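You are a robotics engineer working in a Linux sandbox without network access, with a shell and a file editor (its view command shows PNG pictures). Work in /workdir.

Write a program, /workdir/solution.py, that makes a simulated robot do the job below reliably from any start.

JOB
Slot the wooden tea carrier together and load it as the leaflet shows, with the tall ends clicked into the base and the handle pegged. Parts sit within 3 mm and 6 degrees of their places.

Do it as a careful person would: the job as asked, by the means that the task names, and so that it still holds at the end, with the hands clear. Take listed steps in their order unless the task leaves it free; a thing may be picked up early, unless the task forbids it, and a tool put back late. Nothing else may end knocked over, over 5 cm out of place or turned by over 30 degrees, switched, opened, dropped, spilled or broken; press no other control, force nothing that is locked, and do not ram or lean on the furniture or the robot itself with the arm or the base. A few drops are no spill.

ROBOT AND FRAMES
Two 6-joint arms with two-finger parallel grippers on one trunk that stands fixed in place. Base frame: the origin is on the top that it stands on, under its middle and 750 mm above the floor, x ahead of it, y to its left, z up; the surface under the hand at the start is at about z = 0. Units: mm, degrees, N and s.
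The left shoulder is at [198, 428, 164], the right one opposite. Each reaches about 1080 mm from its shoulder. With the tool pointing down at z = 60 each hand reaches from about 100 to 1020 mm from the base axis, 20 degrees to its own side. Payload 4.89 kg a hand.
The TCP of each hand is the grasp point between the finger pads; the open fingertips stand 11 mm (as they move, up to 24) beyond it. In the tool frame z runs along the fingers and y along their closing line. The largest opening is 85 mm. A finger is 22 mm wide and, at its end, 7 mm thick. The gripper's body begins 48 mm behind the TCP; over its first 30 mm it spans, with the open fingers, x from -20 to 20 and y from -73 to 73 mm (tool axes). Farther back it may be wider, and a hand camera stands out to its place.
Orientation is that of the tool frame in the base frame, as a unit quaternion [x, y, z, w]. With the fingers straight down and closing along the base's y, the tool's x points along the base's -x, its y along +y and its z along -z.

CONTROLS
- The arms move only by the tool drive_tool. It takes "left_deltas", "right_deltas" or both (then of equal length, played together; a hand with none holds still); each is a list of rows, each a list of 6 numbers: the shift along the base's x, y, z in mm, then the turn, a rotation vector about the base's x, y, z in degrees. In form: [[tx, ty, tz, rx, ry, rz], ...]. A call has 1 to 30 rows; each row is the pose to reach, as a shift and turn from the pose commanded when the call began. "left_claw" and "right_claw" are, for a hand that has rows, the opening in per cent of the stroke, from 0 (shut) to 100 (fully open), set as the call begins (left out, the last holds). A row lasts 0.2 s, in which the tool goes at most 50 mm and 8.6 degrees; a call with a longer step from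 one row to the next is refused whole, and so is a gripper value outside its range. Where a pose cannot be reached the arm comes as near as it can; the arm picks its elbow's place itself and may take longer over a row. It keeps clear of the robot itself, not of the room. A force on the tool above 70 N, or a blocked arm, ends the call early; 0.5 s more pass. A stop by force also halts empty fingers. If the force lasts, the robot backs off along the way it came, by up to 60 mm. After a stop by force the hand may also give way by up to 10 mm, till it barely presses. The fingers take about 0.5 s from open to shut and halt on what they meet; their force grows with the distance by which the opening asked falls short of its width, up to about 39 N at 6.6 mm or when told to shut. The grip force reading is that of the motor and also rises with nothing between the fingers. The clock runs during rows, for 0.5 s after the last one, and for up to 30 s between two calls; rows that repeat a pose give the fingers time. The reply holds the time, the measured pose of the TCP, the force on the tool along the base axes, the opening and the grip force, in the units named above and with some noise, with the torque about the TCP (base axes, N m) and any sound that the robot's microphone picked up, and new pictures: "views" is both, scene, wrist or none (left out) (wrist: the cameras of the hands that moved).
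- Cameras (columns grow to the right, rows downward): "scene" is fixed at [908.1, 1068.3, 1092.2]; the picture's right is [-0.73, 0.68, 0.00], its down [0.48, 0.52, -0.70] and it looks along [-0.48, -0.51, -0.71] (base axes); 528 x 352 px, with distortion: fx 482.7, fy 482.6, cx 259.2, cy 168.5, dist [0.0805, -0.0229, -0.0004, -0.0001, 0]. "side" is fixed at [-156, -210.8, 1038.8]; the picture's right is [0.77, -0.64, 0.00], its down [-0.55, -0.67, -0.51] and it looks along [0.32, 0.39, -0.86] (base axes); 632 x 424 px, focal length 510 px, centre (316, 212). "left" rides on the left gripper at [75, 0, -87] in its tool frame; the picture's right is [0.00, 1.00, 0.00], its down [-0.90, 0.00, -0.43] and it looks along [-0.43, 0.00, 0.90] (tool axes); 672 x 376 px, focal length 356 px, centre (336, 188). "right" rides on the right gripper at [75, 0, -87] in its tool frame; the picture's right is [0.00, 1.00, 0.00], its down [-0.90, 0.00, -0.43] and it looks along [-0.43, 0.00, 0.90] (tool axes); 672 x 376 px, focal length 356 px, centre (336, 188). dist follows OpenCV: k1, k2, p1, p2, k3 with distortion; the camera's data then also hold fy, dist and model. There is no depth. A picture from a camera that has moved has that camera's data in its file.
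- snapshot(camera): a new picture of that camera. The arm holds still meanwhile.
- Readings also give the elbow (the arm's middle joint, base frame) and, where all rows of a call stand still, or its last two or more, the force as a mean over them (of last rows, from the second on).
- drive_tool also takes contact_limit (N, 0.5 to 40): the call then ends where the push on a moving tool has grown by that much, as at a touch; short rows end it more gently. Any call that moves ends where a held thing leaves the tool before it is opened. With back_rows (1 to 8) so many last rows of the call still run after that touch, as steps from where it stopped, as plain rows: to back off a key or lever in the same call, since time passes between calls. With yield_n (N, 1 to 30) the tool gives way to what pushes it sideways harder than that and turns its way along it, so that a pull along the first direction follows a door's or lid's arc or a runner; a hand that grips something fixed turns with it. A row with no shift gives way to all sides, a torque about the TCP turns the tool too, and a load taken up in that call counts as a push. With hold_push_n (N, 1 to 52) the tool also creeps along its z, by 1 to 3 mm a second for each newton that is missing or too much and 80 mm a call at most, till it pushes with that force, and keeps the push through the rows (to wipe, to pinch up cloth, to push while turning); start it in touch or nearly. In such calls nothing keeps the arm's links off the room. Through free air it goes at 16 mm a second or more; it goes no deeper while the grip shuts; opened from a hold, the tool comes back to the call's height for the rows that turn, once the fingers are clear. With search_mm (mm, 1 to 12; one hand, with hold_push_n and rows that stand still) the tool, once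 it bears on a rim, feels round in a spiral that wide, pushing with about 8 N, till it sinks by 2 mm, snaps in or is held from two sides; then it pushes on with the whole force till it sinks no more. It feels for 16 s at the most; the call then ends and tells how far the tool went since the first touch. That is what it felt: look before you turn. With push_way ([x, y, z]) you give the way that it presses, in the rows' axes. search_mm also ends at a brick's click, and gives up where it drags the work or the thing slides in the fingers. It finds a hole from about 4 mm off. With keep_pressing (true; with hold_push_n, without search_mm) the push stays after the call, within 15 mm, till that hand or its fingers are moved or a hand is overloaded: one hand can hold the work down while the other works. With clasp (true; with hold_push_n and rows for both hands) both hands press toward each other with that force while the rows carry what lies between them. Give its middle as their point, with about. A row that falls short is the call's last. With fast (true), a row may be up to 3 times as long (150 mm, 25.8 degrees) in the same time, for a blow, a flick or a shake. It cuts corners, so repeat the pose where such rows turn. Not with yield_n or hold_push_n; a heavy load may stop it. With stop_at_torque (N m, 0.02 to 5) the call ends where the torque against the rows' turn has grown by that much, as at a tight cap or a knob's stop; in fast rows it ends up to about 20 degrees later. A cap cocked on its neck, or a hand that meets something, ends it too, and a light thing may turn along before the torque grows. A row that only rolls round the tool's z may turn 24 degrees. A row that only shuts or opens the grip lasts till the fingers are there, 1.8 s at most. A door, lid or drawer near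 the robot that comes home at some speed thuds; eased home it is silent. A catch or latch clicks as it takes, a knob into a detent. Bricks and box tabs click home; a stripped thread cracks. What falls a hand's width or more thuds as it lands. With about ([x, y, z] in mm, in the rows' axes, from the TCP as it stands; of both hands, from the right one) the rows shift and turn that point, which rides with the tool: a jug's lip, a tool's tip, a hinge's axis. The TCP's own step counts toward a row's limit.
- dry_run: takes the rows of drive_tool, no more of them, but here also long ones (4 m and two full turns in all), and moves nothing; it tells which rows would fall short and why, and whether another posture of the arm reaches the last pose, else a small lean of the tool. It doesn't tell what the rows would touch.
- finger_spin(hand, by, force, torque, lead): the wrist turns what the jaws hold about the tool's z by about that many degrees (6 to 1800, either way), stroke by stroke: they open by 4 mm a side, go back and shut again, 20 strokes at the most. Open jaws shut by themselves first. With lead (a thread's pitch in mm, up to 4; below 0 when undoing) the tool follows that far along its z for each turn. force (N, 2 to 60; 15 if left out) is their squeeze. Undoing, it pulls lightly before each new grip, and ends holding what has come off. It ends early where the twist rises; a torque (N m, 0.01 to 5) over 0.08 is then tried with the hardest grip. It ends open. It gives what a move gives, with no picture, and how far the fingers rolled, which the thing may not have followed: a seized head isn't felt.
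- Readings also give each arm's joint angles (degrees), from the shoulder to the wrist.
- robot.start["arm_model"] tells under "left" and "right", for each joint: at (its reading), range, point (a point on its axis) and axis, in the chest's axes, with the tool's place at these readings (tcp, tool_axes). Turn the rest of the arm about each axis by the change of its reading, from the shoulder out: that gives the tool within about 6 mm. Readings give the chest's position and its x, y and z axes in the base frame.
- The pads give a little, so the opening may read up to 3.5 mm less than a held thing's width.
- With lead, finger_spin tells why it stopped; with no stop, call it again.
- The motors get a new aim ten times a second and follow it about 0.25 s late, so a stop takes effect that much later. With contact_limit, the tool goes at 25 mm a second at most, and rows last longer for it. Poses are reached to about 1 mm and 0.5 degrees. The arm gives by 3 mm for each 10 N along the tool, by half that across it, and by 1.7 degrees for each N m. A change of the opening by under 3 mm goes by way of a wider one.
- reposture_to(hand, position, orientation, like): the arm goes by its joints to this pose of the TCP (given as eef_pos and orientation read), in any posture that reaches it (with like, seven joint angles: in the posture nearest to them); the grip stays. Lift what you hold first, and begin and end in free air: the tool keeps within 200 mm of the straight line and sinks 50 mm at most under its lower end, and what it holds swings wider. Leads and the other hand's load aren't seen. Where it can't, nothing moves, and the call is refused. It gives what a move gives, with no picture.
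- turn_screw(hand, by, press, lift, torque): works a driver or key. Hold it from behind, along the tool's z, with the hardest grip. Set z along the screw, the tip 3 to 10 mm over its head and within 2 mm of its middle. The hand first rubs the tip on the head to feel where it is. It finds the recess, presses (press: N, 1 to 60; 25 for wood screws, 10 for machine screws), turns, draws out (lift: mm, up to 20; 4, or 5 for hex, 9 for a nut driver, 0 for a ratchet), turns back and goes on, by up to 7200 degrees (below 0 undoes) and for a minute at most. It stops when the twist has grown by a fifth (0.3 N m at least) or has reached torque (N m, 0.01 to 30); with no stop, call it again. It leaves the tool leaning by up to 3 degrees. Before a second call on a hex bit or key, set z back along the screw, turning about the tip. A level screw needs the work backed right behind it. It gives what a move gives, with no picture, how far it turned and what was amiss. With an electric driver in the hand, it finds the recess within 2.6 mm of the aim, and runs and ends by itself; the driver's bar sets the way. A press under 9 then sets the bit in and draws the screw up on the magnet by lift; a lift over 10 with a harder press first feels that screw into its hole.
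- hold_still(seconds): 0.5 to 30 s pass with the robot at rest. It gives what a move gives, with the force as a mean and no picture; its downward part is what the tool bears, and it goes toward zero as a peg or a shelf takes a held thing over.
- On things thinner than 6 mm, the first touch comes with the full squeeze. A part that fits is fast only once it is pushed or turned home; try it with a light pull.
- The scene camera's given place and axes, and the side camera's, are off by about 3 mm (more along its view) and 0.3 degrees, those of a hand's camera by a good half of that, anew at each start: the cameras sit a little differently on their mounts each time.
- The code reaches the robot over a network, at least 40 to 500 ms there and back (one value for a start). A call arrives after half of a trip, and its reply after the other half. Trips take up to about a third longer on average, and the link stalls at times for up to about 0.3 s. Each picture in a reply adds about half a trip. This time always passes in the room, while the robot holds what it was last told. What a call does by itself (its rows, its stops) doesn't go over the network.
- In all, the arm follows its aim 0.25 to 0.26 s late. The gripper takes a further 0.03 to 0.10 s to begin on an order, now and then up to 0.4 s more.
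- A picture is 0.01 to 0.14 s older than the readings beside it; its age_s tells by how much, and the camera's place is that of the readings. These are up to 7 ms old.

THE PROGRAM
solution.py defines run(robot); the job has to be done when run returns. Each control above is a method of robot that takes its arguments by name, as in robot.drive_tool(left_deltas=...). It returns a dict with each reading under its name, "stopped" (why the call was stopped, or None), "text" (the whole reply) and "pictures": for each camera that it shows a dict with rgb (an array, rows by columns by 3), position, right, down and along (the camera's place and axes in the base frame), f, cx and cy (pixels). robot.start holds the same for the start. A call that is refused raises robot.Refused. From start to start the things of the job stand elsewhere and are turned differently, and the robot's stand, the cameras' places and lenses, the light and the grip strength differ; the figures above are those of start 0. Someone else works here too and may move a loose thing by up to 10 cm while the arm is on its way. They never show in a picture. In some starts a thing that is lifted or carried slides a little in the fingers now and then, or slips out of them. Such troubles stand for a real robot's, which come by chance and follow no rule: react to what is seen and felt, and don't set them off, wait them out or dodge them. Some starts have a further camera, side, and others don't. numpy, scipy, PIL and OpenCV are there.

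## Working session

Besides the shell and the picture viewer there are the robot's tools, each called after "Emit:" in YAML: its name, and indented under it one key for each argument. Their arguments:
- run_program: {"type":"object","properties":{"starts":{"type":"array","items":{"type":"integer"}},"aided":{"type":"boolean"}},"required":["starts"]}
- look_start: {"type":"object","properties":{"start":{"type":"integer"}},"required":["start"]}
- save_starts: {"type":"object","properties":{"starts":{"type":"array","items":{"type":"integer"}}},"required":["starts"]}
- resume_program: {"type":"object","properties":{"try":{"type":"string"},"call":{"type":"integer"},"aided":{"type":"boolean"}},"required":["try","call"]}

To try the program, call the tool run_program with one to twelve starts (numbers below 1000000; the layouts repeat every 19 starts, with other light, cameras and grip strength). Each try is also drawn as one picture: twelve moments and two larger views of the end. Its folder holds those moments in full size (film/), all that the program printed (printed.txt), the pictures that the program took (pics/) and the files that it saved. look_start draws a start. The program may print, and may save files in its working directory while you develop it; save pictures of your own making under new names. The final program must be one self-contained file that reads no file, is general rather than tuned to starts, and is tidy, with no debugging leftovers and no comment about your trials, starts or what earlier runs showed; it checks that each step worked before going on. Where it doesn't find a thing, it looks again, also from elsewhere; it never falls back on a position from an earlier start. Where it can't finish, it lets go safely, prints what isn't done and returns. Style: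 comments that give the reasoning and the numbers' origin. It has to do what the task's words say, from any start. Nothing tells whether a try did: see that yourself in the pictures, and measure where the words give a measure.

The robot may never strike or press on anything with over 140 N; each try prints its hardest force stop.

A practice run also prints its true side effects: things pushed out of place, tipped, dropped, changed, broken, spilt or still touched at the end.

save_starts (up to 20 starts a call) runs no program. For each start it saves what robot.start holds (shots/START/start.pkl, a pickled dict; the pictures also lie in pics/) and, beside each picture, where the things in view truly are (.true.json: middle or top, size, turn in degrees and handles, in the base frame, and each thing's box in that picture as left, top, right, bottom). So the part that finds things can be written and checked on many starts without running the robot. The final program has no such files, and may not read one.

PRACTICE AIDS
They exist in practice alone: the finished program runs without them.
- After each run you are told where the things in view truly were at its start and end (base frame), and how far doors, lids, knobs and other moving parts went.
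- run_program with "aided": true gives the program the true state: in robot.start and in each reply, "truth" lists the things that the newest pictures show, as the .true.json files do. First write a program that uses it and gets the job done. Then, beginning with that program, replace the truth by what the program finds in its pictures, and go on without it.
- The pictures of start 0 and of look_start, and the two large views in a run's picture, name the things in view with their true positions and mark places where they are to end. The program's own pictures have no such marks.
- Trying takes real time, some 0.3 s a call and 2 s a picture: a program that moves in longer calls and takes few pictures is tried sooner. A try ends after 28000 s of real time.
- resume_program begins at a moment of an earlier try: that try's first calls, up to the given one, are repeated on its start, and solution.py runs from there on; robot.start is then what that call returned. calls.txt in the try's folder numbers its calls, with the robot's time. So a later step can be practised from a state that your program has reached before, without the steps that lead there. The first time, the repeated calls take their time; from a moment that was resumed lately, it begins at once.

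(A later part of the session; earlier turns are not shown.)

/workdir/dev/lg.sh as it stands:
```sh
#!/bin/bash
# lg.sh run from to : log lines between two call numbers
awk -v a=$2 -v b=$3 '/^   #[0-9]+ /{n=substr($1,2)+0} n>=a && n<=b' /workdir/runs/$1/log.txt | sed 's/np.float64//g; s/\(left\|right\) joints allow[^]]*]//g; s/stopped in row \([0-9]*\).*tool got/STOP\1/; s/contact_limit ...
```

```bash
cd /workdir; for r in 113 118 119; do echo == $r; grep -E "found handle bar|GRASP handle|measured m[0-9]+ handle|slide |Trouble" runs/038_start$r/log.txt | sed 's/  */ /g' | cut -c1-215 | head -n 32; done
```

```text
== 113
 found handle bar [269.4 562. 24. 178.1 -0. -0. ]
GRASP handle bar [269.4 562. 24. 178.1 -0. -0. ] left grip [-137. -0. 21.9 -0. 0. 180. ] to base [ 0. 0. 115. 0. 0. 0.] drop 1
>> Trouble: the right hand fell short of [ 141. -211. 642.].
>> Trouble: the right hand fell short of [ 141. -211. 642.].
 measured m294 handle bar 2 slip [ 0.2 0. -0.2 -0. -0.2 0.1] host [ 0.1 0.4 -0.5 -0. ] sup [84 85] goal [ 0.3 3. 19.6 0.2 0.1 0.4] TRUE [392.1 28.7 41. ] tilt 1 yaw 88 mine-true [-0.8 -0. -0.3] tilt 0.4
GRASP handle bar [268.1 543.8 23.5 178.1 0. -0. ] left grip [-137. 0. 21.9 180. 0. 180. ] to base [ 0. 0. 115. 0. 0. 0.] drop 1
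 measured m332 handle bar 3 slip [-1.9 0. 0.1 -0.1 -0.1 -0.1] host [0.1 0.7 0.2 0.1] sup [65 69 72] goal [-280.7 -1. -0.1 -0.1 0.1 0.3] TRUE [-282. -0.3 114. ] tilt 0 yaw 0 mine-true [ 1.3 -0.7 -1. ] tilt 0.3
 measured m341 handle bar 3 slip [-0.3 0. 0.4 -0.1 -0. -0. ] host [-0.3 0.4 0. 0. ] sup [65 69 69] goal [-262.4 -0.7 0.2 0.2 0.3 0.4] TRUE [-264. -0.2 114. ] tilt 0 yaw 0 mine-true [ 1.7 -0.4 -0.7] tilt 0.5
 measured m347 handle bar 3 slip [ 0.2 -0. -0.4 -0.1 0.1 -0. ] host [-0.1 0.2 -0.1 0. ] sup [65 70 71] goal [-279.9 -0.5 0.8 0.4 0.3 0.5] TRUE [-281. -0.1 115. ] tilt 1 yaw 1 mine-true [ 1.2 -0.3 -1.1] tilt 0.6
 measured m356 handle bar 3 slip [-0.2 -0. 0.2 -0.1 0.4 -0. ] host [ 0. 0.3 0.3 -0. ] sup [65 66 70] goal [-254. -1.5 1.1 0.3 0.1 0. ] TRUE [-255. -0.3 116. ] tilt 1 yaw 0 mine-true [ 1.1 -1. -1.8] tilt 0.2
 measured m368 handle bar 3 slip [ 0. 0. -0.3 0. 0.9 -0.1] host [-1. -3.4 -1. 0. ] sup [74 58 58] goal [-149.3 2.8 -0. 0. 0.8 -0.1] TRUE [-151. 0.1 114. ] tilt 1 yaw 0 mine-true [ 1.8 2.8 -1. ] tilt 0.8
 measured m377 handle bar 3 slip [ 0.6 0. -1.4 0.1 0.4 -0.6] host [ 1.4 0.3 -0. 0.3] sup [75 67 71] goal [-54.4 -0.6 2.1 -0.5 0.4 -0.3] TRUE [-54. -1.3 114. ] tilt 1 yaw -1 mine-true [-0.3 0.6 1.1] tilt 0.4
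 measured m384 handle bar 2 slip [ 0.1 0. 0.4 0.1 -0.9 -0.1] host [-0.2 0.8 0.1 0.3] sup [76 66] goal [-54. -0.1 1.6 0.2 -0.6 -0.2] TRUE [-54. 0. 114.] tilt 1 yaw 0 mine-true [-0.1 -0.2 0.6] tilt 0.7
 measured m390 handle bar 2 slip [ 0.1 0. -0. 0.1 -0.3 -0.1] host [ 0.1 -0.6 -0.2 0. ] sup [76 72] goal [-51.9 -0.4 0.2 -0.1 0.6 -0.1] TRUE [-52. 0. 113.] tilt 1 yaw 0 mine-true [ 0.1 -0.5 0.2] tilt 0.6
 measured m397 handle bar 2 slip [-0.1 0. 0.2 0.1 -0. -0. ] host [-0.5 -0.5 0.2 0.3] sup [76 69] goal [-52.1 -0.6 1. -0.2 -0.3 -0. ] TRUE [-52. -0.8 114. ] tilt 0 yaw 0 mine-true [-0.2 0.1 -0. ] tilt 0.4
 measured m403 handle bar 2 slip [ 0.1 0. -0.2 0.1 0. 0. ] host [ 0.1 -0.4 -0.1 0. ] sup [76 72] goal [-53.8 -0.5 0.5 -0. 0.4 0. ] TRUE [-53. -0.7 113. ] tilt 0 yaw 0 mine-true [-0.8 0.1 0.4] tilt 0.4
 measured m409 handle bar 2 slip [-0. 0. 0. 0. -0. -0.] host [-0.4 -0.6 0.3 0.2] sup [76 72] goal [-52.5 -1. 0.5 -0.6 0.3 0. ] TRUE [-52.1 -1.6 113. ] tilt 0 yaw 0 mine-true [-0.4 0.5 0.5] tilt 0.2
 measured m416 handle bar 2 slip [-0. 0. 0. 0.1 -0.1 0. ] host [-0.2 -0.2 -0.3 0.1] sup [74 68] goal [-53.9 -0.4 0.9 0.1 -0. -0.1] TRUE [-54. -0.4 114. ] tilt 0 yaw 0 mine-true [ 0. -0.1 -0.2] tilt 0.1
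 measured m419 handle bar 2 slip [-0. 0. 0. 0.1 -0. 0. ] host [ 0. 0. -0. 0.] sup [74 70] goal [-54. -0.3 0.9 0.1 -0. -0.2] TRUE [-54. -0.4 114. ] tilt 0 yaw 0 mine-true [-0. -0. -0.1] tilt 0.1
 measured m422 handle bar 2 slip [0. 0. 0. 0. 0. 0.] host [ 0.2 -0.3 0. -0. ] sup [74 69] goal [-53.8 -0.2 0.8 0.2 -0.1 -0.2] TRUE [-54. -0.4 114. ] tilt 0 yaw 0 mine-true [ 0.2 0.1 -0.2] tilt 0.2
 measured m425 handle bar 2 slip [ 0.1 0. -0.1 0. 0. 0. ] host [-0. -0.1 0.1 0. ] sup [74 70] goal [-53.7 -0.1 0.8 0.2 -0.1 -0.2] TRUE [-53. -0.4 114. ] tilt 0 yaw 0 mine-true [-0.7 0.2 -0.2] tilt 0.2
 slide False [-53.7 -0.1 0.8 0.2 -0.1 -0.2]
 measured m432 handle bar 3 slip [-0.5 0. 0.6 0. 0.2 -0.1] host [-0.4 -1.9 -0.1 -0.2] sup [71 73 61] goal [-281.8 -0.8 0. -0.2 0.3 -0.1] TRUE [-282.2 -2.4 113. ] tilt 0 yaw -1 mine-true [0.3 1.7 0. ] tilt 0.3
 measured m441 handle bar 3 slip [-0.3 -0. 0.5 -0.1 -0.2 -0.1] host [ 0.9 1.2 0.2 -0.1] sup [63 66 71] goal [-254.4 -2.3 0.1 0.4 -0.1 0.1] TRUE [-254.1 -1.6 113. ] tilt 0 yaw 0 mine-true [-0.3 -0.6 0. ] tilt 0.1
 measured m459 handle bar 3 slip [ 0.1 -0. -0.3 -0.1 0.2 0.1] host [-0.1 0.6 -0.7 0.3] sup [69 63 63] goal [-151.6 -0.2 1.5 -0.2 0.5 0.3] TRUE [-151.1 -0.4 114. ] tilt 1 yaw -1 mine-true [-0.6 0.3 0.4] tilt 0.5
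 measured m467 handle bar 2 slip [ 0.6 -0. -0.5 0.1 -0.5 0. ] host [-0.5 -0.2 0.6 0.2] sup [74 72] goal [-52.5 -0.7 0.8 -0.2 -0. -0.3] TRUE [-52.1 -1.3 114. ] tilt 0 yaw -1 mine-true [-0.5 0.5 -0.2] tilt 0.2
 measured m474 handle bar 2 slip [ 0. 0. -0.1 0. 0.1 -0. ] host [-0.1 -0.7 0. 0.2] sup [73 72] goal [-39.2 -0.7 0.5 -0.3 0.2 -0.1] TRUE [-39. -0.6 113. ] tilt 0 yaw 0 mine-true [-0.2 -0.2 0.4] tilt 0.1
 measured m477 handle bar 2 slip [-0.1 -0. 0.1 0. 0. -0. ] host [ 0.1 0.1 -0.1 0.1] sup [73 73] goal [-39.8 -0.5 0.5 -0.1 0.1 -0. ] TRUE [-40. -0.5 113. ] tilt 0 yaw 0 mine-true [ 0.2 -0.1 0.5] tilt 0.1
 measured m481 handle bar 2 slip [ 0.1 0. -0.1 0. -0. 0. ] host [-0. -0.2 0. -0. ] sup [75 72] goal [-50.8 -0.9 0.6 -0.4 0.2 -0. ] TRUE [-51.1 -1.1 113. ] tilt 0 yaw 0 mine-true [0.2 0.1 0.6] tilt 0.1
 measured m488 handle bar 2 slip [-0. 0. 0. 0. -0.1 0.1] host [-0.1 -0.4 -0.1 0.1] sup [72 76] goal [-35.2 -0.4 1.2 0. 0.3 0. ] TRUE [-35.1 -0.6 114. ] tilt 0 yaw 0 mine-true [-0.2 0.1 0.2] tilt 0.3
 measured m492 handle bar 2 slip [ 0.1 0. -0.1 0. -0. 0. ] host [ 0.1 0.1 -0. 0.1] sup [73 75] goal [-36.8 -0.6 0.5 -0.2 0.3 -0. ] TRUE [-37.1 -1.5 113. ] tilt 0 yaw 0 mine-true [0.3 0.8 0.5] tilt 0.3
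 measured m496 handle bar 2 slip [ 0. 0. -0. 0. 0. 0.] host [-0.2 -0.1 0.1 0. ] sup [74 73] goal [-50.9 -0.7 0.6 -0.2 0.2 -0.1] TRUE [-51.1 -1. 113. ] tilt 0 yaw 0 mine-true [0.2 0.2 0.6] tilt 0.2
== 118
 found handle bar [299. 560.6 24. 172.3 -0. 0. ]
GRASP handle bar [299. 560.6 24. 172.3 -0. 0. ] left grip [-137. 0. 21.9 180. 0. 180. ] to base [ 0. 0. 115. 0. 0. 0.] drop 1
 measured m308 handle bar 3 slip [ 0.6 -0.1 -0.2 0.1 0.1 0. ] host [ 1. 1.7 -0.4 -0.3] sup [48 74 74] goal [-281.1 2.6 4.4 -0.1 0.2 -0.4] TRUE [-280.9 3.2 117. ] tilt 0 yaw 0 mine-true [-0.2 -0.5 0.4] tilt 0.4
 measured m317 handle bar 3 slip [-0. -0. 0. 0.1 0. 0.1] host [0. 0.5 0. 0. ] sup [45 72 77] goal [-252.4 0.3 0.9 -0.2 0.1 -0.3] TRUE [-252.7 0.7 114. ] tilt 0 yaw 0 mine-true [ 0.3 -0.4 -0. ] tilt 0.3
 measured m326 handle bar 3 slip [-0.3 -0.1 0.5 0. -0.3 0.2] host [0. 1.5 0.2 0.1] sup [37 67 64] goal [-149.3 0.7 0.2 -0.5 -0.1 0.1] TRUE [-149.7 2.1 113. ] tilt 0 yaw 0 mine-true [ 0.4 -1.5 0.2] tilt 0.2
 measured m335 handle bar 3 slip [-0.1 -0.1 0.1 -0.1 0. 0.2] host [-0.1 0.6 0.3 -0.3] sup [55 69 59] goal [-103.7 0.2 -0.1 0.2 0.1 0. ] TRUE [-104.6 1.1 113. ] tilt 0 yaw 0 mine-true [ 0.9 -0.9 0. ] tilt 0.1
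 measured m342 handle bar 2 slip [ 0.7 0. -1.3 -0.1 0.8 0.2] host [-0.6 -0.5 -0.3 -0.8] sup [64 66] goal [-52.6 2.3 1.7 1.1 0.8 -0.1] TRUE [-52. 1.3 114. ] tilt 1 yaw 1 mine-true [-0.6 1. 0.7] tilt 0.8
 measured m349 handle bar 2 slip [-0.1 0. 0.1 -0.1 -0.1 -0.1] host [ 0.6 0.5 -0.1 -0.4] sup [61 64] goal [-39.6 1.7 1. 0.9 0.1 0.1] TRUE [-39.6 1.3 114. ] tilt 0 yaw 1 mine-true [-0.1 0.5 0. ] tilt 0.1
 measured m353 handle bar 2 slip [ 0. 0. 0. -0. 0. -0.1] host [ 0.2 0.1 -0.1 0. ] sup [63 66] goal [-51.1 1.1 2.1 0.9 0.1 0.1] TRUE [-51. 0.7 115. ] tilt 0 yaw 1 mine-true [-0.2 0.4 0. ] tilt 0.2
 measured m360 handle bar 2 slip [ 0.1 0. -0.1 -0.1 -0.2 -0. ] host [-0.1 0.1 -0.2 -0.1] sup [63 63] goal [-47.7 1.1 1.3 0.1 -0.1 0.1] TRUE [-47.8 1. 114. ] tilt 0 yaw 0 mine-true [0.1 0.2 0.3] tilt 0.2
 measured m366 handle bar 2 slip [ 0.2 -0. -0.1 -0. -0.5 -0.1] host [0.3 0.3 0.3 0. ] sup [60 62] goal [-47.7 1.1 1.3 -0.1 -0. 0.1] TRUE [-47.8 1. 114. ] tilt 0 yaw 0 mine-true [0.1 0.1 0.3] tilt 0.1
 measured m372 handle bar 2 slip [ 0.1 -0. 0.2 -0.1 -0.7 0.1] host [-0.4 0. -0.1 -0.1] sup [63 61] goal [-48. 1.2 1.6 -0. -0.3 0.1] TRUE [-46.9 0.7 114. ] tilt 0 yaw 0 mine-true [-1.2 0.4 0.6] tilt 0.3
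 measured m379 handle bar 2 slip [ 0.1 -0. -0.1 -0.1 -0.3 -0. ] host [ 0.1 0.3 -0. -0.1] sup [59 62] goal [-45.7 1.3 1.1 0.2 0.1 -0.1] TRUE [-44.7 1.2 114. ] tilt 0 yaw 0 mine-true [-1.1 0.1 0. ] tilt 0.2
 measured m386 handle bar 2 slip [ 0. -0. 0.1 -0.1 -0.2 -0. ] host [ 0.1 -0.1 0. -0. ] sup [58 60] goal [-44.7 1. 0.9 0. 0.2 -0. ] TRUE [-43.7 1. 113. ] tilt 0 yaw 0 mine-true [-1. 0.1 0.9] tilt 0.1
 measured m390 handle bar 2 slip [-0. -0. 0. -0. 0. -0.] host [-0.1 0.2 -0.1 0. ] sup [58 61] goal [-45.4 0.7 1. -0.4 0.2 -0. ] TRUE [-44.9 0.2 113. ] tilt 0 yaw 0 mine-true [-0.5 0.5 0.9] tilt 0.2
 measured m397 handle bar 2 slip [ 0.2 -0. -0. -0. -0.3 0.1] host [-0.1 0.1 -0.1 0. ] sup [58 59] goal [-45.2 0.6 1.2 -0.5 0. -0.1] TRUE [-44.9 0.2 114. ] tilt 0 yaw 0 mine-true [-0.4 0.4 0.2] tilt 0.1
 measured m404 handle bar 2 slip [ 0.1 -0. 0. -0. -0.8 -0.1] host [ 0.2 -0.1 0.3 -0.1] sup [59 59] goal [-37.8 1.1 1.3 0.1 -0.2 0.1] TRUE [-37.6 0.7 114. ] tilt 0 yaw 0 mine-true [-0.2 0.4 0.3] tilt 0.2
 slide False [-37.8 1.1 1.3 0.1 -0.2 0.1]
 measured m411 handle bar 3 slip [ 0.3 0. -0.3 0.1 -0.7 -0.3] host [ 0.1 -3. -0. -0.2] sup [39 74 71] goal [-280.7 3.3 1.5 0.5 -0.5 -0.5] TRUE [-280.1 -2. 113. ] tilt 1 yaw 0 mine-true [-0.8 5.4 1.4] tilt 0.7
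 measured m420 handle bar 3 slip [-0.4 -0. 0.6 0.1 0.4 0.1] host [-0.3 4.3 -0. 0.5] sup [40 67 75] goal [-252.7 0.5 0.5 -0.5 0.2 -0.6] TRUE [-252.4 0.7 114. ] tilt 1 yaw 0 mine-true [-0.2 -0.2 -0.4] tilt 0.6
 measured m429 handle bar 3 slip [-0.1 -0. -0. -0.1 0.2 0.2] host [0.1 0.7 0.1 0.1] sup [49 64 53] goal [-149.2 0.5 1.2 -0.1 0.1 -0.2] TRUE [-149.3 0.3 114. ] tilt 1 yaw 0 mine-true [0.1 0.3 0.3] tilt 0.3
 measured m436 handle bar 2 slip [ 0.8 -0. -0.5 -0.1 -0.9 0.2] host [-0.3 -0.6 0.1 -0.4] sup [59 66] goal [-56.6 1.4 1.5 0.3 -0.4 0.1] TRUE [-55.9 1.3 114. ] tilt 1 yaw 0 mine-true [-0.7 0.1 0.5] tilt 0.4
 measured m443 handle bar 2 slip [-0. -0. 0.1 -0. -0.1 -0. ] host [ 0.6 -0.2 -0. -0.2] sup [59 67] goal [-54.5 1. 1.2 -0. -0.1 0.2] TRUE [-53.9 0.7 114. ] tilt 0 yaw 0 mine-true [-0.6 0.3 0.1] tilt 0.2
 measured m450 handle bar 2 slip [-0.1 -0. 0.2 -0.1 -0.1 -0. ] host [-0.1 0.5 -0.1 -0.1] sup [59 64] goal [-51.6 1.2 1.2 0.2 -0.1 -0.1] TRUE [-50.8 1. 114. ] tilt 0 yaw 0 mine-true [-0.9 0.3 0.2] tilt 0.1
 measured m457 handle bar 2 slip [ 0.1 -0. -0.2 -0.1 0. 0. ] host [-0.2 0. -0.2 -0.2] sup [59 64] goal [-37. 1.3 1.2 0.3 -0. -0.1] TRUE [-36.5 1.1 114. ] tilt 1 yaw 1 mine-true [-0.5 0.3 0.2] tilt 0.1
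 measured m461 handle bar 2 slip [ 0. -0. 0. -0. -0. -0.] host [-0.1 0.3 0.1 0. ] sup [59 63] goal [-50.2 1.3 1.2 0.3 0.1 -0.1] TRUE [-49.6 1.7 114. ] tilt 1 yaw 1 mine-true [-0.7 -0.3 0.1] tilt 0.1
 measured m468 handle bar 2 slip [ 0. -0. 0. -0. -0.2 0. ] host [ 0.1 0.1 -0.1 -0.1] sup [56 64] goal [-49.7 1.2 1.3 0.1 -0. -0. ] TRUE [-49.8 0.6 114. ] tilt 1 yaw 0 mine-true [0.1 0.7 0.2] tilt 0.1
 measured m475 handle bar 2 slip [ 0. -0. -0. -0.1 -0.1 -0. ] host [-0.1 0.3 0.1 -0.1] sup [58 58] goal [-45.6 1. 1.2 -0.1 0. 0. ] TRUE [-45.7 0.7 114. ] tilt 1 yaw 0 mine-true [0.1 0.3 0.1] tilt 0.0
 measured m482 handle bar 2 slip [ 0.2 -0. -0.1 -0. -0.4 -0.1] host [-0.1 0.1 -0. -0. ] sup [58 62] goal [-37.2 1.3 1.9 0.1 -0.6 0.2] TRUE [-37.5 1.2 114. ] tilt 1 yaw 0 mine-true [0.1 0.2 0.9] tilt 0.6
 measured m486 handle bar 2 slip [ 0.1 -0. -0.1 -0.1 -0. -0.1] host [-0.1 0. 0.1 0. ] sup [57 63] goal [-50.1 1.2 1.9 0.1 -0.6 0.2] TRUE [-50.8 0.7 114. ] tilt 1 yaw 0 mine-true [0.5 0.6 0.9] tilt 0.6
 measured m493 handle bar 2 slip [ 0.3 0. -0.1 -0. -0.5 -0. ] host [ 0.2 0.1 -0. -0. ] sup [56 62] goal [-50.4 1.1 2. 0.1 -0.6 0. ] TRUE [-50.8 0.7 114. ] tilt 1 yaw 0 mine-true [0.3 0.5 0.9] tilt 0.6
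 measured m500 handle bar 2 slip [-0.1 0. 0.3 -0. -0.6 0. ] host [-0.2 0.3 0. -0.1] sup [56 57] goal [-45.6 1.1 1.7 0. -0.4 0. ] TRUE [-45.7 0.7 114. ] tilt 1 yaw 0 mine-true [0.1 0.5 0.7] tilt 0.4
== 119
 found handle bar [363.7 452.3 24. 9.8 0. -0. ]
GRASP handle bar [363.7 452.3 24. 9.8 0. -0. ] left grip [-137. -0. 21.9 -0. 0. 180. ] to base [ 0. 0. 115. 0. 0. 0.] drop 1
 measured m267 handle bar 3 slip [-0.1 -0.1 0.9 0.1 -0.2 -0. ] host [ 2.6 -0.9 -0.6 0.1] sup [47 57 64] goal [-283.9 -0.4 4.5 -0.2 0.2 -0.2] TRUE [273.3 -0.4 117. ] tilt 0 yaw 0 mine-true [10.7 0.8 0.2] tilt 0.2
 measured m274 handle bar 3 slip [-0. -0.1 -0. 0. -0.1 -0.1] host [-3.9 0.3 0.1 -0.1] sup [44 57 62] goal [-255.6 -0.5 0.1 -0. -0.1 -0.1] TRUE [241. -0.3 113. ] tilt 0 yaw 1 mine-true [14.7 0.8 -0.1] tilt 0.2
 measured m281 handle bar 3 slip [-9. -0.1 -0.5 0. -0.1 -0. ] host [ 5.4 0.3 0.5 -0.2] sup [46 49 62] goal [-154.4 -0.4 0.9 0.3 -0.1 -0.1] TRUE [135.2 -0.2 114. ] tilt 0 yaw 0 mine-true [19.1 0.6 0.1] tilt 0.1
 measured m290 handle bar 3 slip [ 1.2 -0. -0.7 0. -0.2 -0.5] host [-4. 0.5 -0. 0.1] sup [46 61 53] goal [-53.9 -0.2 1.2 -0.2 0.3 -0.1] TRUE [ 32.2 0.2 114. ] tilt 0 yaw 0 mine-true [21.6 0.1 0.2] tilt 0.3
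 measured m299 handle bar 3 slip [-1.3 -0. 0.1 -0. 0.1 -0.3] host [-0. 0.2 0.5 0.1] sup [40 62 59] goal [-25.3 -0.4 0.6 0. -0.1 0.1] TRUE [ 2.8 1.4 114. ] tilt 0 yaw 1 mine-true [22.5 -0.9 -0.4] tilt 0.1
 measured m305 handle bar 3 slip [ 0.1 -0. -0.1 -0. 0.2 0. ] host [-1.4 0. -0. 0. ] sup [46 62 58] goal [-3.1 -0.3 0.8 -0.1 -0.2 -0.1] TRUE [-19.2 0.6 114. ] tilt 0 yaw -1 mine-true [22.6 -0.2 -0.3] tilt 0.3
 measured m314 handle bar 3 slip [ 1.2 -0. 0.1 -0. -0. -0. ] host [-0.8 0.1 -0. 0. ] sup [41 62 59] goal [-0.2 -0.3 0.6 0. -0.1 0.5] TRUE [-22.2 0.2 113. ] tilt 0 yaw 0 mine-true [22.4 0.1 0.6] tilt 0.5
 slide True [ 0.1 0.2 0.7 0. 0.2 -0. ]
>> Trouble: the peg does not go into its place.
>> Trouble: the peg's top is felt -8 mm off its height.
>> Trouble: the peg does not go into its place.
>> Trouble: there is no room to put the peg in as it is held.
>> Trouble: the peg does not go into its place.
>> Trouble: the peg's top is felt -8 mm off its height.
>> Trouble: the fingers met something on their way to the peg.
>> Trouble: the peg's top is felt -8 mm off its height.
>> Trouble: the fingers met something on their way to the peg.
>> Trouble: no hand can bring the peg to its place as it is seen.
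>> Trouble: the fingers met something on their way to the peg.
>> Trouble: no hand can bring the peg to its place as it is seen.
 raise Trouble("the work does not get on")
<run_path>.Trouble: the work does not get on
```

```bash
cd /workdir; dev/lg.sh 038_start122 330 500 220 | grep -v "^ #" | head -60
```

```text
 measured m331 handle bar 3 slip [ 0.1 0.1 -0.1 -0. 0.1 -0. ] host [ 0.1 -0.1 0.3 0. ] sup [80 67 69] goal [-252.4 0.2 1.1 0.1 0.1 0.2] TRUE [-252.3 1.3 114. ] tilt 0 yaw 0 mine-true [-0.2 -1.1 0.1] tilt 0.1
 measured m337 handle bar 3 slip [-0.1 0.1 0.2 0.1 -0. 0. ] host [ 0.2 -0.2 -0.2 0. ] sup [79 72 75] goal [-148.8 0.3 1.2 -0. 0.1 0. ] TRUE [-149.2 0.8 114. ] tilt 0 yaw 0 mine-true [ 0.4 -0.4 0.1] tilt 0.1
 measured m343 handle bar 3 slip [-0.1 0.1 0.2 0.1 -0.1 0. ] host [-0.1 -0.6 -0.1 -0.1] sup [80 70 77] goal [-55.5 0.6 0.6 -0. -0.1 -0.1] TRUE [-56.1 0.5 114. ] tilt 0 yaw 0 mine-true [ 0.6 -0. -0.4] tilt 0.1
 measured m352 handle bar 3 slip [ 0. 0.1 -0.1 0.1 0.1 -0.1] host [ 0. -0.4 0. 0. ] sup [80 69 77] goal [-44.6 -0.8 0.6 0.1 0.3 -0.2] TRUE [-45. -1. 114.] tilt 0 yaw 1 mine-true [ 0.5 0.2 -0.4] tilt 0.4
 measured m358 handle bar 3 slip [-0.1 0.1 0.2 0.1 -0. -0.1] host [ 0.2 -0. 0.3 0. ] sup [80 70 77] goal [-50.9 -0.6 0.2 0.2 0.3 -0.3] TRUE [-51. -1.2 113. ] tilt 0 yaw 1 mine-true [0.1 0.6 0.2] tilt 0.4
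 measured m367 handle bar 3 slip [ 0.2 0. -0.3 0.1 0.1 -0.1] host [-0. -0.7 0. 0.2] sup [78 74 82] goal [-37. -0.5 0.9 0.2 -0.1 0.1] TRUE [-37. -0.4 114. ] tilt 1 yaw 0 mine-true [-0.1 -0.1 -0.1] tilt 0.2
 measured m373 handle bar 3 slip [-0.3 0. 0.4 0.1 0. 0.1] host [ 0.2 0.3 -0.3 0. ] sup [80 70 77] goal [-51.7 -0.9 0.2 0. 0.1 -0.2] TRUE [-52. -1. 113.] tilt 0 yaw 0 mine-true [0.3 0.1 0.2] tilt 0.2
 measured m382 handle bar 3 slip [ 0. 0. -0.2 0.1 0.2 -0.2] host [-0. -1.6 0.2 0.2] sup [80 73 80] goal [-25.2 -0.9 1.1 -0.1 0.3 0.1] TRUE [-25. -0.9 114. ] tilt 1 yaw 0 mine-true [-0.3 0. 0.1] tilt 0.2
 measured m391 handle bar 3 slip [ 0. 0. -0.1 0.1 0. -0.1] host [-0.1 0.1 -0.1 0.2] sup [75 69 76] goal [-15.7 -0.4 1.2 -0. -0.3 -0.4] TRUE [-16. 0.5 114. ] tilt 0 yaw 0 mine-true [ 0.2 -0.9 0.2] tilt 0.5
 measured m400 handle bar 3 slip [-0.1 0. 0.1 0. -0. 0. ] host [-0.1 -0.5 0.2 0.1] sup [67 73 80] goal [-0.3 -0.8 0.6 0. -0.1 0.1] TRUE [ -1. -0. 114.] tilt 1 yaw 0 mine-true [ 0.7 -0.7 -0.4] tilt 0.1
 slide True [0.3 0.6 0.6 0.1 0.2 0.1]
 error c408 handle bar 2 0.27 [-0.1 -0.7 0.4 0. ] sup 0.78 TRUE [ 0. -1. 113.] tilt 0 yaw 0 mine-true [0. 0.3 0.4] tilt 0.1
>> The handle bar is in its place.
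== step at #408 real 928s cpu 67s
GRASP peg [493.6 587.5 7. -86.8 90. 0. ] left grip [-19.2 0. 49.2 180. 45. 180. ] to handle bar [-130. 0. -10. 0. 0. 0.] drop 11
 confirm peg True [-0. -0.7 -0. ] 0.63
 confirm peg False [0. 0. 0.] -0.02
>> Trouble: the fingers shut to 0 mm on the peg, not to 15.
== step at #421 real 950s cpu 68s
 confirm peg True [-0.4 1.9 -0. ] 0.45
== step at #426 real 957s cpu 68s
GRASP peg [490.7 462.1 0. -0. -0. 0. ] left grip [ 3. 0. 51. 180. 0. 180.] to handle bar [130. 0. -10. 0. 0. 0.] drop 0
 confirm peg False [0. 0. 0.] 0.05
 confirm peg False [0. 0. 0.] 0.1
>> Trouble: the peg is not where it was.
== step at #433 real 969s cpu 71s
== step at #435 real 972s cpu 71s
GRASP peg [ 498.6 490. 7. -102.3 90. 0. ] left grip [ 20. 0. 37. 0. -90. 0.] rough
 confirm peg True [-0. -0.6 -0. ] 0.63
 confirm peg True [-0. 0.7 0. ] 0.63
 grasped at [ 499. 490.8 7. -101.4 90. 0. ] hold off [-1. 0. -2.4 0. 0.1 0. ]
== step at #447 real 995s cpu 74s
 measured m454 peg 2 slip [ 0.8 0.1 -4.4 -0. 5. 0. ] host [0. 0. 0. 0.] sup [62 50] goal [20. 0.6 2.5 0.1 5.2 0.2] TRUE [-171.5 188.1 19. ] tilt 89 yaw 48 mine-true [ 1.9 -0.3 1.4] tilt 84.7
 lower True [ 4.1 0.6 0.9 0. -0.3 0. ]
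== step at #461 real 1021s cpu 75s
 confirm peg True [-0. -4.8 0. ] 0.47
== step at #466 real 1028s cpu 76s
GRASP peg [231.4 16.1 7. -51.6 90. 0. ] right grip [-19.2 0. 49.2 180. 45. 180. ] to handle bar [-130. 0. -10. 0. 0. 0.] drop 11
 confirm peg True [ 0. -4.9 0. ] 0.4
 confirm peg True [0. 0.2 0. ] 0.52
 grasped at [227.4 13.5 7. -45.8 90. 0. ] hold off [-0.8 0. -0.1 0. 0.2 0. ]
== step at #477 real 1043s cpu 76s
 confirm base True [0. 0.7 0.2] 0.77
 measured m485 peg 2 slip [-1.2 0.1 3.2 -0.1 1. 0. ] host [-0.3 -0.1 0.2 -0.1] sup [23 18] goal [ 3.4 -0.7 37.2 1.2 1.3 0.1] TRUE [-131. -1.3 182. ] tilt 179 yaw 11 mine-true [ 4.7 -0.6 -23.1] tilt 1.3
 peg True [-0.4 1. 12.6 0.4 -0. 0. ]
 peg top -2.0
>> The peg is in its place.
== step at #497 real 1080s cpu 78s
GRASP peg [218. 370.3 -0. -0. 0. 0. ] right grip [ -0.9 0. 53. 180. 15. 180. ] to handle bar [130. 0. -10. 0. 0. 0.] drop 0
```

```bash
cd /workdir; dev/lg.sh 038_start122 476 497 150; dev/lg.sh 038_start122 408 435 150 | grep -v snap | cut -c1-120; ls runs/038_start122 | grep -E "^(f|m48|m45)" | tr '\n' ' '
```

```text
 #476 t872 r 6 [262.7 -20.1 74. ] F [-0.2 0.3 0.8] gap 14.7 
 #477 t873 r 5 [263.8 -21. 183.8] F [0.5 0. 0. ] gap 14.7 
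== step at #477 real 1043s cpu 76s
 #478 t877 r 14 [268.4 69.2 202.7] F [-0.4 0.4 0.1] gap 14.7 
 #479 t880 r 14 [241. 168.4 206.6] F [ 0.5 -0.3 0. ] gap 14.7 
 #480 snap right
 confirm base True [0. 0.7 0.2] 0.77
 #481 t882 r 1 [241.8 167.5 200.3] F [-0.7 0.2 -0.5] gap 14.7 
 #482 t883 r 2 {'cl': 3} [241.6 167.7 191.8] F [-0.5 0. 0.4] gap 14.7 
 #483 t887 l 14 [267.4 332.9 312.7] F [-0.4 0.3 -0.5] gap 33.1 
 #484 snap left
 #485 snap right
 measured m485 peg 2 slip [-1.2 0.1 3.2 -0.1 1. 0. ] host [-0.3 -0.1 0.2 -0.1] sup [23 18] goal [ 3.4 -0.7 37.2 1.2 1.3 0.1] TRUE [-131. -1.3 182. ] t
 #486 t890 r 5 {'cl': 3} [245. 168.6 176.4] F [-0.1 0.5 -0.6] gap 14.7 
 #487 t891 r 2 [247.1 163.9 181.8] F [-0.9 0.2 -0.2] gap 14.7 
 #488 t892 r 2 [246.4 165. 181.8] F [0.5 1.4 0. ] gap 14.7 
 #489 t893 r 2 [247. 164.1 181.7] F [-0.9 0.4 0.3] gap 14.7 
 #490 t895 r 8 {'cl': 8} [246.9 164. 166.7] F [ 0.1 -0.1 -0.2] gap 14.7 
 peg True [-0.4 1. 12.6 0.4 -0. 0. ]
 #491 t896 r 1 {'right_claw': 28.235294117647058} [246.9 164. 166.7] F [-0.6 0.5 0.5] gap 23.7 
 #492 t898 r 6 [245.6 164.9 196.2] F [0.1 0.5 0.1] gap 23.7 
 #493 t899 r 1 [245.6 164.8 201.6] F [ 0.3 -1. 0. ] gap 23.7 
 #494 t900 r 1 {'right_claw': 0.0} [245.5 164.8 201.5] F [ 0.5 -0.1 -0.3] gap 0.2 
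 #495 t901 r 2 [232.8 170.4 201.4] F [-0.2 0.2 -0.1] gap 0.2 
 #496 t905 r 20 {'cl': 3} [234. 169.9 175. ] F [ 1. -0.2 0. ] gap 0.2 STOP16
 #497 t906 r 2 [233.1 169.6 188.6] F [0.2 0.7 0.4] gap 0.2 
 peg top -2.0
>> The peg is in its place.
== step at #497 real 1080s cpu 78s
GRASP peg [218. 370.3 -0. -0. 0. 0. ] right grip [ -0.9 0. 53. 180. 15. 180. ] to handle bar [130. 0. -10. 0. 0. 0.] drop 0
 error c408 handle bar 2 0.27 [-0.1 -0.7 0.4 0. ] sup 0.78 TRUE [ 0. -1. 113.] tilt 0 yaw 0 mine-true [0. 0.3 0.4] tilt 
>> The handle bar is in its place.
== step at #408 real 928s cpu 67s
GRASP peg [493.6 587.5 7. -86.8 90. 0. ] left grip [-19.2 0. 49.2 180. 45. 180. ] to handle bar [-130. 0. -10. 0. 0. 0.]
 #409 t755 l 1 {'left_claw': 35.294117647058826} [230.8 171.4 189.2] F [-0.1 -0.2 0.2] gap 30.4 
 #410 t758 r 13 [ 15.8 -198.5 635.5] F [ 0.9 -0.4 -0.6] gap 16.3 
 #411 t762 l 16 [496.9 503.8 188.7] F [-0.2 0.8 0.2] gap 30.4 
 confirm peg True [-0. -0.7 -0. ] 0.63
 #413 t765 l 7 [499. 504.2 62.3] F [ 0.3 -0.2 0.7] gap 30.4 
 confirm peg False [0. 0. 0.] -0.02
 #415 t766 l 2 [498.9 501.6 62.2] F [-0.4 0.1 -0.5] gap 30.4 
 #416 t767 l 2 [498.9 503.3 61.9] F [-0.4 1.3 0.7] gap 30.4 
 #417 t770 l 13 {'cl': 5} [495.5 537.2 25.6] F [1.1 0.2 0.5] gap 30.4 
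 #418 t772 l 1 {'left_claw': 0.0} [495.5 537.1 25.6] F [-0.1 0.1 0.5] gap 0.2 
 #419 t773 l 1 {'left_claw': 35.294117647058826} [495.5 537.1 25.5] F [-0.1 0.3 0.6] gap 29.9 
 #420 t775 l 7 {'cl': 8} [498.1 503.7 60.8] F [ 0.3 -0.2 0. ] gap 29.9 
>> Trouble: the fingers shut to 0 mm on the peg, not to 15.
 #421 t781 l 17 {'cl': 8} [498. 504. 188.6] F [-1.3 -0.5 0.4] gap 29.9 
== step at #421 real 950s cpu 68s
 #422 t784 l 8 [499.9 573.2 414.1] F [-0.3 0.1 -0.1] gap 29.9 
 #424 t785 r 1 [ 15.5 -198.3 635.9] F [ 0.5 -0.9 -0.1] gap 16.3 
 #425 t787 l 8 [490.5 463. 191.4] F [ 0.5 -0.5 -1. ] gap 29.9 
 confirm peg True [-0.4 1.9 -0. ] 0.45
== step at #426 real 957s cpu 68s
GRASP peg [490.7 462.1 0. -0. -0. 0. ] left grip [ 3. 0. 51. 180. 0. 180.] to handle bar [130. 0. -10. 0. 0. 0.] drop 0
 #427 t791 l 1 {'left_claw': 38.8235294117647} [490.1 463.1 191.2] F [-0.3 -0.7 0.3] gap 32.8 
 #428 t792 r 1 [ 15.5 -198.3 635.9] F [-0.1 -0.1 0.7] gap 16.3 
 #429 t797 l 20 [493.2 463.6 188.6] F [ 0. -0.7 -0.4] gap 32.8 
 confirm peg False [0. 0. 0.] 0.05
 #431 t798 r 1 [ 15.5 -198.3 635.9] F [ 0.1 -0.2 -0.1] gap 16.3 
 #432 t799 l 2 [489. 458.5 190. ] F [-0.2 0.2 0.6] gap 32.8 
 confirm peg False [0. 0. 0.] 0.1
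>> Trouble: the peg is not where it was.
== step at #433 real 969s cpu 71s
 #434 t802 l 8 [523.8 399.2 414.3] F [ 0.5 -0.3 -0.2] gap 32.8 
== step at #435 real 972s cpu 71s
GRASP peg [ 498.6 490. 7. -102.3 90. 0. ] left grip [ 20. 0. 37. 0. -90. 0.] rough
film film.png m454.pkl m454_0.jpg m454_1.jpg m485.pkl m485_0.jpg m485_1.jpg 
```

```bash
cd /workdir; cat src/f_eyes.py
```

```text
# ---------------------------------------------------------------------------------------------
# Looking about
# ---------------------------------------------------------------------------------------------

CAMERA_TILT = 25.5  # of a hand camera's view against the fingers
SURVEY_HEIGHT = 520.0  # 1.5 mm a pixel, so that a peg's head is 10 pixels wide
UPRIGHT = 8.0  # the tilt up to which a thing may in truth stand straight


class Eyes:
    """Takes the cameras where they can see, and keeps the things' poses up to date."""

    def __init__(self, rig):
        self.rig, self.robot = rig, rig.robot
        self.spots = np.array([(x, y, 30.0) for x in range(-90, 671, 40) for y in range(-590, 811, 40)])

    def look(self, arm):
        picture = self.rig.listen(self.robot.snapshot(camera=arm.name))["pictures"][arm.name]
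        arm.tool = moved(camera_pose(picture) @ inv(arm.lens), arm.level * Z)  # the newest reading
        if arm.held:
            arm.held.pose = arm.tool @ arm.grip
        return View(arm, self.rig.other(arm), picture)

    def vantages(self, arm, points, distances, downs, heading, subject, runs):
        """Yields (cost, arm, tool pose) from which the arm's camera sees the points, the best first.

        The camera stands at one of the distances, looks down at one of the angles, and as nearly
        along one of the headings as it can. `runs` are what the other arm has to do meanwhile.
        """
        rig, other, middle = self.rig, self.rig.other(arm), points.mean(0)
        tools, costs = [], []
        for yaw, (i, down), (j, distance) in itertools.product(
                range(0, 360, 15), enumerate(downs), enumerate(distances)):
            # The fingers hang into the picture, so the subject goes 8 degrees below its middle.
            tool = tool_at(0, 0, 0, yaw, 98 - down - CAMERA_TILT)
            eye = middle - distance * pose(yaw=yaw, pitch=down)[:3, 0]
            tools.append(moved(tool, eye - (tool @ arm.lens)[:3, 3]))
            askew = min((abs(wrap(yaw - wanted)) for wanted in heading), default=0)
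            costs.append(6 * i + 4 * j + (askew * np.cos(np.radians(down)) / 10) ** 2)
        angles = arm.solve(tools)
        costs = np.array(costs) + 0.04 * norm(angles - arm.q) + (60 if arm.held else 0)
        picture = self.robot.start["pictures"][arm.name]
        things = [thing for thing in rig.things if thing not in subject]
        partner = None if other.held else rig.post(other)  # an empty arm can be sent away
        clear, found = runs and rig.clear_of(other, runs), []
        for k in np.argsort(costs)[:np.isfinite(costs).sum()]:
            while found and found[0][0] <= costs[k]:
                cost, best = heapq.heappop(found)
                yield cost, arm, tools[best]
            if rig.slack(arm, angles[k], partner=partner)[0] < 3:
                continue
            sight = Sight(arm, other, tools[k], angles[k], picture)
            if not other.held:
                sight.hands.pop()
            hidden = 1 - sight.sees(points, things).mean()
            if hidden < 0.7 and (not runs or clear(angles[k])):
                heapq.heappush(found, (costs[k] + 100 * hidden, k))
        yield from ((cost, arm, tools[k]) for cost, k in sorted(found))

    def view_of(self, arms, points, distances, downs, heading=(), subject=(), runs=()):
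        """A picture of the points by whichever of the arms sees them best, in a list that is
        empty if none can."""
        options = [self.vantages(arm, points, distances, downs, heading, subject, runs) for arm in arms]
        for _, arm, tool in itertools.islice(heapq.merge(*options, key=lambda option: option[0]), 6):
            try:
                self.rig.travel(arm, tool, alone=bool(self.rig.other(arm).held))
            except NoWay:
                continue
            return [self.look(arm)]
        return []

    def next_survey_view(self, earlier, region=TABLE):
        """Takes the picture that adds the most to the earlier ones of a region of the table."""
        rig, options = self.rig, []
        low, high = np.transpose(region)
        spots = self.spots[np.all((self.spots[:, :2] > low) & (self.spots[:, :2] < high), 1)]
        wanted = np.ones(len(spots))
        for view in earlier:
            near = np.minimum(600 / norm(spots - view.camera[:3, 3]), 1) ** 4
            wanted *= 1 - 0.7 * near * view.sees(spots, KEEP_OUT)
        # A shoulder that turns outward sweeps low over the table, where the tall ends may stand.
        wary = not any(thing.shape is TALL_END for thing in rig.things)
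        for arm in rig.arms:
            tools = []
            for x, y, yaw, down in itertools.product(range(50, 501, 150), range(-550, 751, 130),
                                                     range(0, 360, 30), (90, 70)):
                tool = tool_at(0, 0, 0, yaw, 98 - down - CAMERA_TILT)
                tools.append(moved(tool, (x, y, SURVEY_HEIGHT) - (tool @ arm.lens)[:3, 3]))
            angles = arm.solve(tools)
            picture = self.robot.start["pictures"][arm.name]
            sight = Sight(arm, rig.other(arm), arm.tool, arm.q, picture)
            for tool, q in zip(tools, angles):
                if q[0] > (-45 if wary else -120):
                    sight.mount = tool @ arm.lens
                    worth = wanted * np.minimum(600 / norm(spots - sight.mount[:3, 3]), 1) ** 4
                    worth *= sight.inside(sight.project(spots), 15) / (1 + norm(q - arm.q) / 1000)
                    worth *= min([1] + [0.2 + norm(view.mount[:3, 3] - sight.mount[:3, 3]) / 300
                                        for view in earlier])
                    options.append((worth.sum(), worth, arm, tool, q))
        options.sort(key=lambda option: -option[0])
        tried = []
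        for most, worth, arm, tool, q in options[:400]:
            if tried and 0.8 * most < max(option[0] for option in tried):
                break
            if rig.slack(arm, q)[0] > 0:
                sight = Sight(arm, rig.other(arm), tool, q, self.robot.start["pictures"][arm.name])
                tried.append((worth[sight.sees(spots, KEEP_OUT)].sum(), arm, tool))
        for alone, (_, arm, tool) in itertools.product((True, False), sorted(tried, key=lambda option: -option[0])[:8]):
            try:
                rig.travel(arm, tool, alone=alone)
            except NoWay:
                continue
            return self.look(arm)
        raise Trouble("no hand can get a further view of the table")

    def calibrate(self, base):
        """Measures how each camera sits on its mount, and each arm's height error.

        The base is the gauge: it must come out the same from above and from two sides, and flat
        on the table.
        """
        rig = self.rig
        corners = apply(base.pose, [(x, y, BASE_TOP) for x in (-134, 0, 134) for y in (-98, 0, 98)])
        for arm in rig.arms:
            toward = np.degrees(np.arctan2(*(base.middle - arm.hub)[1::-1]))
            views = []
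            for downs, turn in (((85, 75), 0), ((52, 62, 72), -65), ((52, 62, 72), 65)):
                views += self.view_of([arm], corners, (320, 370, 430), downs, [toward + turn], [base])
            if not views:
                raise Trouble(f"the {arm.name} hand can get no view of the base")
            body = Body([base], [5, 5, 3, 0.3, 0.3, 2])
            scan(views[:1], body, rig.things, [9, 9, 0, 0, 0, 3])
            fit(views, [body], rig.things, [Mount(views)], (4, 2, 1, 0.5, 0.5))
            if support(views, [base], rig.things) < PRESENT:
                raise Trouble("the base is not where it was seen")
            arm.eye, arm.level = views[0].correction, -base.pose[2, 3]
            arm.tool, arm.aim = moved(arm.tool, arm.level * Z), moved(arm.aim, arm.level * Z)
            base.pose = pose(*base.pose[:2, 3], 0, yaw_of(base.pose))

    def survey(self):
        """Finds all that is on the table, large things first so that they mask the small."""
        rig = self.rig
        for arm in rig.arms:
            rig.line(arm, moved(arm.tool, (420 - arm.tool[2, 3]) * Z))
        rig.things = [Thing(Shape("leaflet's side", [block(400, 800, -700, 900, 0, 280)]), HERE)]
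        views, leaflet = [], None
        while len(views) < 7 or leaflet is None:
            if len(views) == 14:
                raise Trouble("the leaflet is nowhere to be seen")
            views.append(self.next_survey_view(views))
            leaflet = find_leaflet(views) if len(views) >= 7 else None
        rig.things = [leaflet]
        for kit in KITS[:2]:
            self.find(kit, views)
        self.calibrate(rig.things[1])
        for view in views:
            view.mount, view.correction = moved(view.mount, view.arm.level * Z), view.arm.eye
        for kit in KITS[2:]:
            bar = [thing for thing in rig.things if thing.shape is BAR]
            self.find(kit, views, around([bar[0].middle], 150) if kit.shape is BAR_RACK else TABLE)
        centre = [thing for thing in rig.things if thing.shape is CENTRE]
        scan(views, Body(centre), rig.things, [20, 0, 0, 0, 0, 0], 0.7)  # its slot is 40 mm too long

    def find(self, kit, views, region=TABLE, tries=8):
        """Adds the things of a kit that are not yet known. Doubtful ones get a closer look, and
        while one is missing the region is viewed from further places."""
        rig, doubted = self.rig, []
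        for _ in range(tries):
            for score, group in sightings(views, KEEP_OUT + rig.things, kit, region) if views else ():
                if score < DOUBTFUL or overlaps(group[0], rig.things + doubted):
                    continue
                if score > SURE or self.closer_look(group):
                    rig.things += group
                    if sum(thing.shape is kit.shape for thing in rig.things) >= kit.number:
                        return group
                else:
                    doubted.append(group[0])
            views.append(self.next_survey_view(views, region))
        raise Trouble(f"a {kit.shape.name} is nowhere to be seen")

    def find_again(self, group, near, hints):
        """Finds things that were moved or dropped: in the region `near`, else anywhere. The hints
        are poses in which a dropped thing would be partly hidden."""
        first, views = group[0], []
        with self.rig.imagining(without=group):
            for region, count in ((near, 3), (near, 2), (TABLE, 5), (TABLE, 4)):
                for _ in range(count):
                    with self.rig.imagining(besides=[] if first.fallen else group):
                        views.append(self.next_survey_view(views, region))
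                    if self.find_standing(group, views, region):
                        return
                if len(group) == 1 and self.find_fallen(first, views, region, hints):
                    return
        raise Trouble(f"the {first.name} is nowhere to be seen")

    def find_standing(self, group, views, region):
        first = group[0]
        kit = next((kit for kit in KITS if kit.shape is first.shape), None)
        if kit is None or first.fallen and first.shape is not PEG:  # a peg is best told by its colour
            return False
        if len(group) > 1:
            kit = Kit([(thing.shape, inv(first.pose) @ thing.pose) for thing in group], kit.heights, 360)
        for score, found in sightings(views, KEEP_OUT + self.rig.things, kit, region)[:1]:
            if score > SURE or score > DOUBTFUL and self.closer_look(found):
                for thing, twin in zip(group, found):
                    thing.pose, thing.fallen = twin.pose, twin.fallen
                return True
        return False

    def find_fallen(self, thing, views, region, hints):
        """Looks for a thing that may lie any way up, and makes sure of it from three sides. Its
        slope and height show best in views across its length."""
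        rig, things, believed, close = self.rig, KEEP_OUT + self.rig.things, thing.pose, []
        if fit_fallen(views, thing, things, region, hints, rig.random) > DOUBTFUL:
            length = yaw_of(thing.pose @ pose(pitch=90 * thing.shape.round))
            with rig.imagining(besides=[thing]):
                for turn, downs in ((90, (50, 60, 70)), (270, (60, 50, 70)), (35, (45, 55, 70))):
                    close += self.close_view([thing], downs, [length + turn])
            views += close
        if not close or fit_fallen(close if len(close) > 2 else views, thing, things, around([thing.middle], 40),
                                   [thing.pose, *hints], rig.random) < PRESENT:
            thing.pose = believed
            return False
        thing.pose = canonical(thing.shape, thing.pose)
        thing.fallen = tilt_of(thing.pose) > UPRIGHT or thing.pose[2, 3] > 4
        if not thing.fallen:
            thing.pose = pose(*thing.pose[:2, 3], 0, yaw_of(thing.pose))
        return True

    def close_view(self, group, downs, heading=()):
        """A list with a picture of the things' tops by whichever hand sees them best."""
        corners = [apply(thing.pose, thing.shape.box) for thing in group]
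        points = np.vstack([some[np.argsort(-some[:, 2])[:4]] for some in corners])
        distances = (240, 300, 400) if group[0].shape is PEG else (300, 350, 420) if group[0].shape.round else (400, 460)
        return self.view_of(self.rig.arms, points, distances, downs, heading, group)

    def closer_look(self, group):
        with self.rig.imagining(besides=group):
            views = self.close_view(group, (70, 85, 55))
        return bool(views) and self.confirm(group, views)

    def locate(self, arm, group):
        """Fits things to a picture from where the hand is, else to one from a better place.
        Returns whether the hands have stayed where they were."""
        if self.confirm(group, [self.look(arm)]):
            return True
        if not self.closer_look(group):
            raise Missing(group)
        return False

    def confirm(self, group, views, reach=9.0):
        """Fits things that stand on the table as one, near where they are believed to be.
        Returns whether they are there; if not, the belief stays."""
        things, before = self.rig.things, [thing.pose for thing in group]
        first = group[0]
        swing = 3 if not first.shape.round else 12 if tilt_of(first.pose) > 20 else 0
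        if (fit_on_table(views, group, things, reach, swing) > PRESENT
                and right_colour(views, first, things)):
            return True
        for thing, old in zip(group, before):
            thing.pose = old
        return False
```

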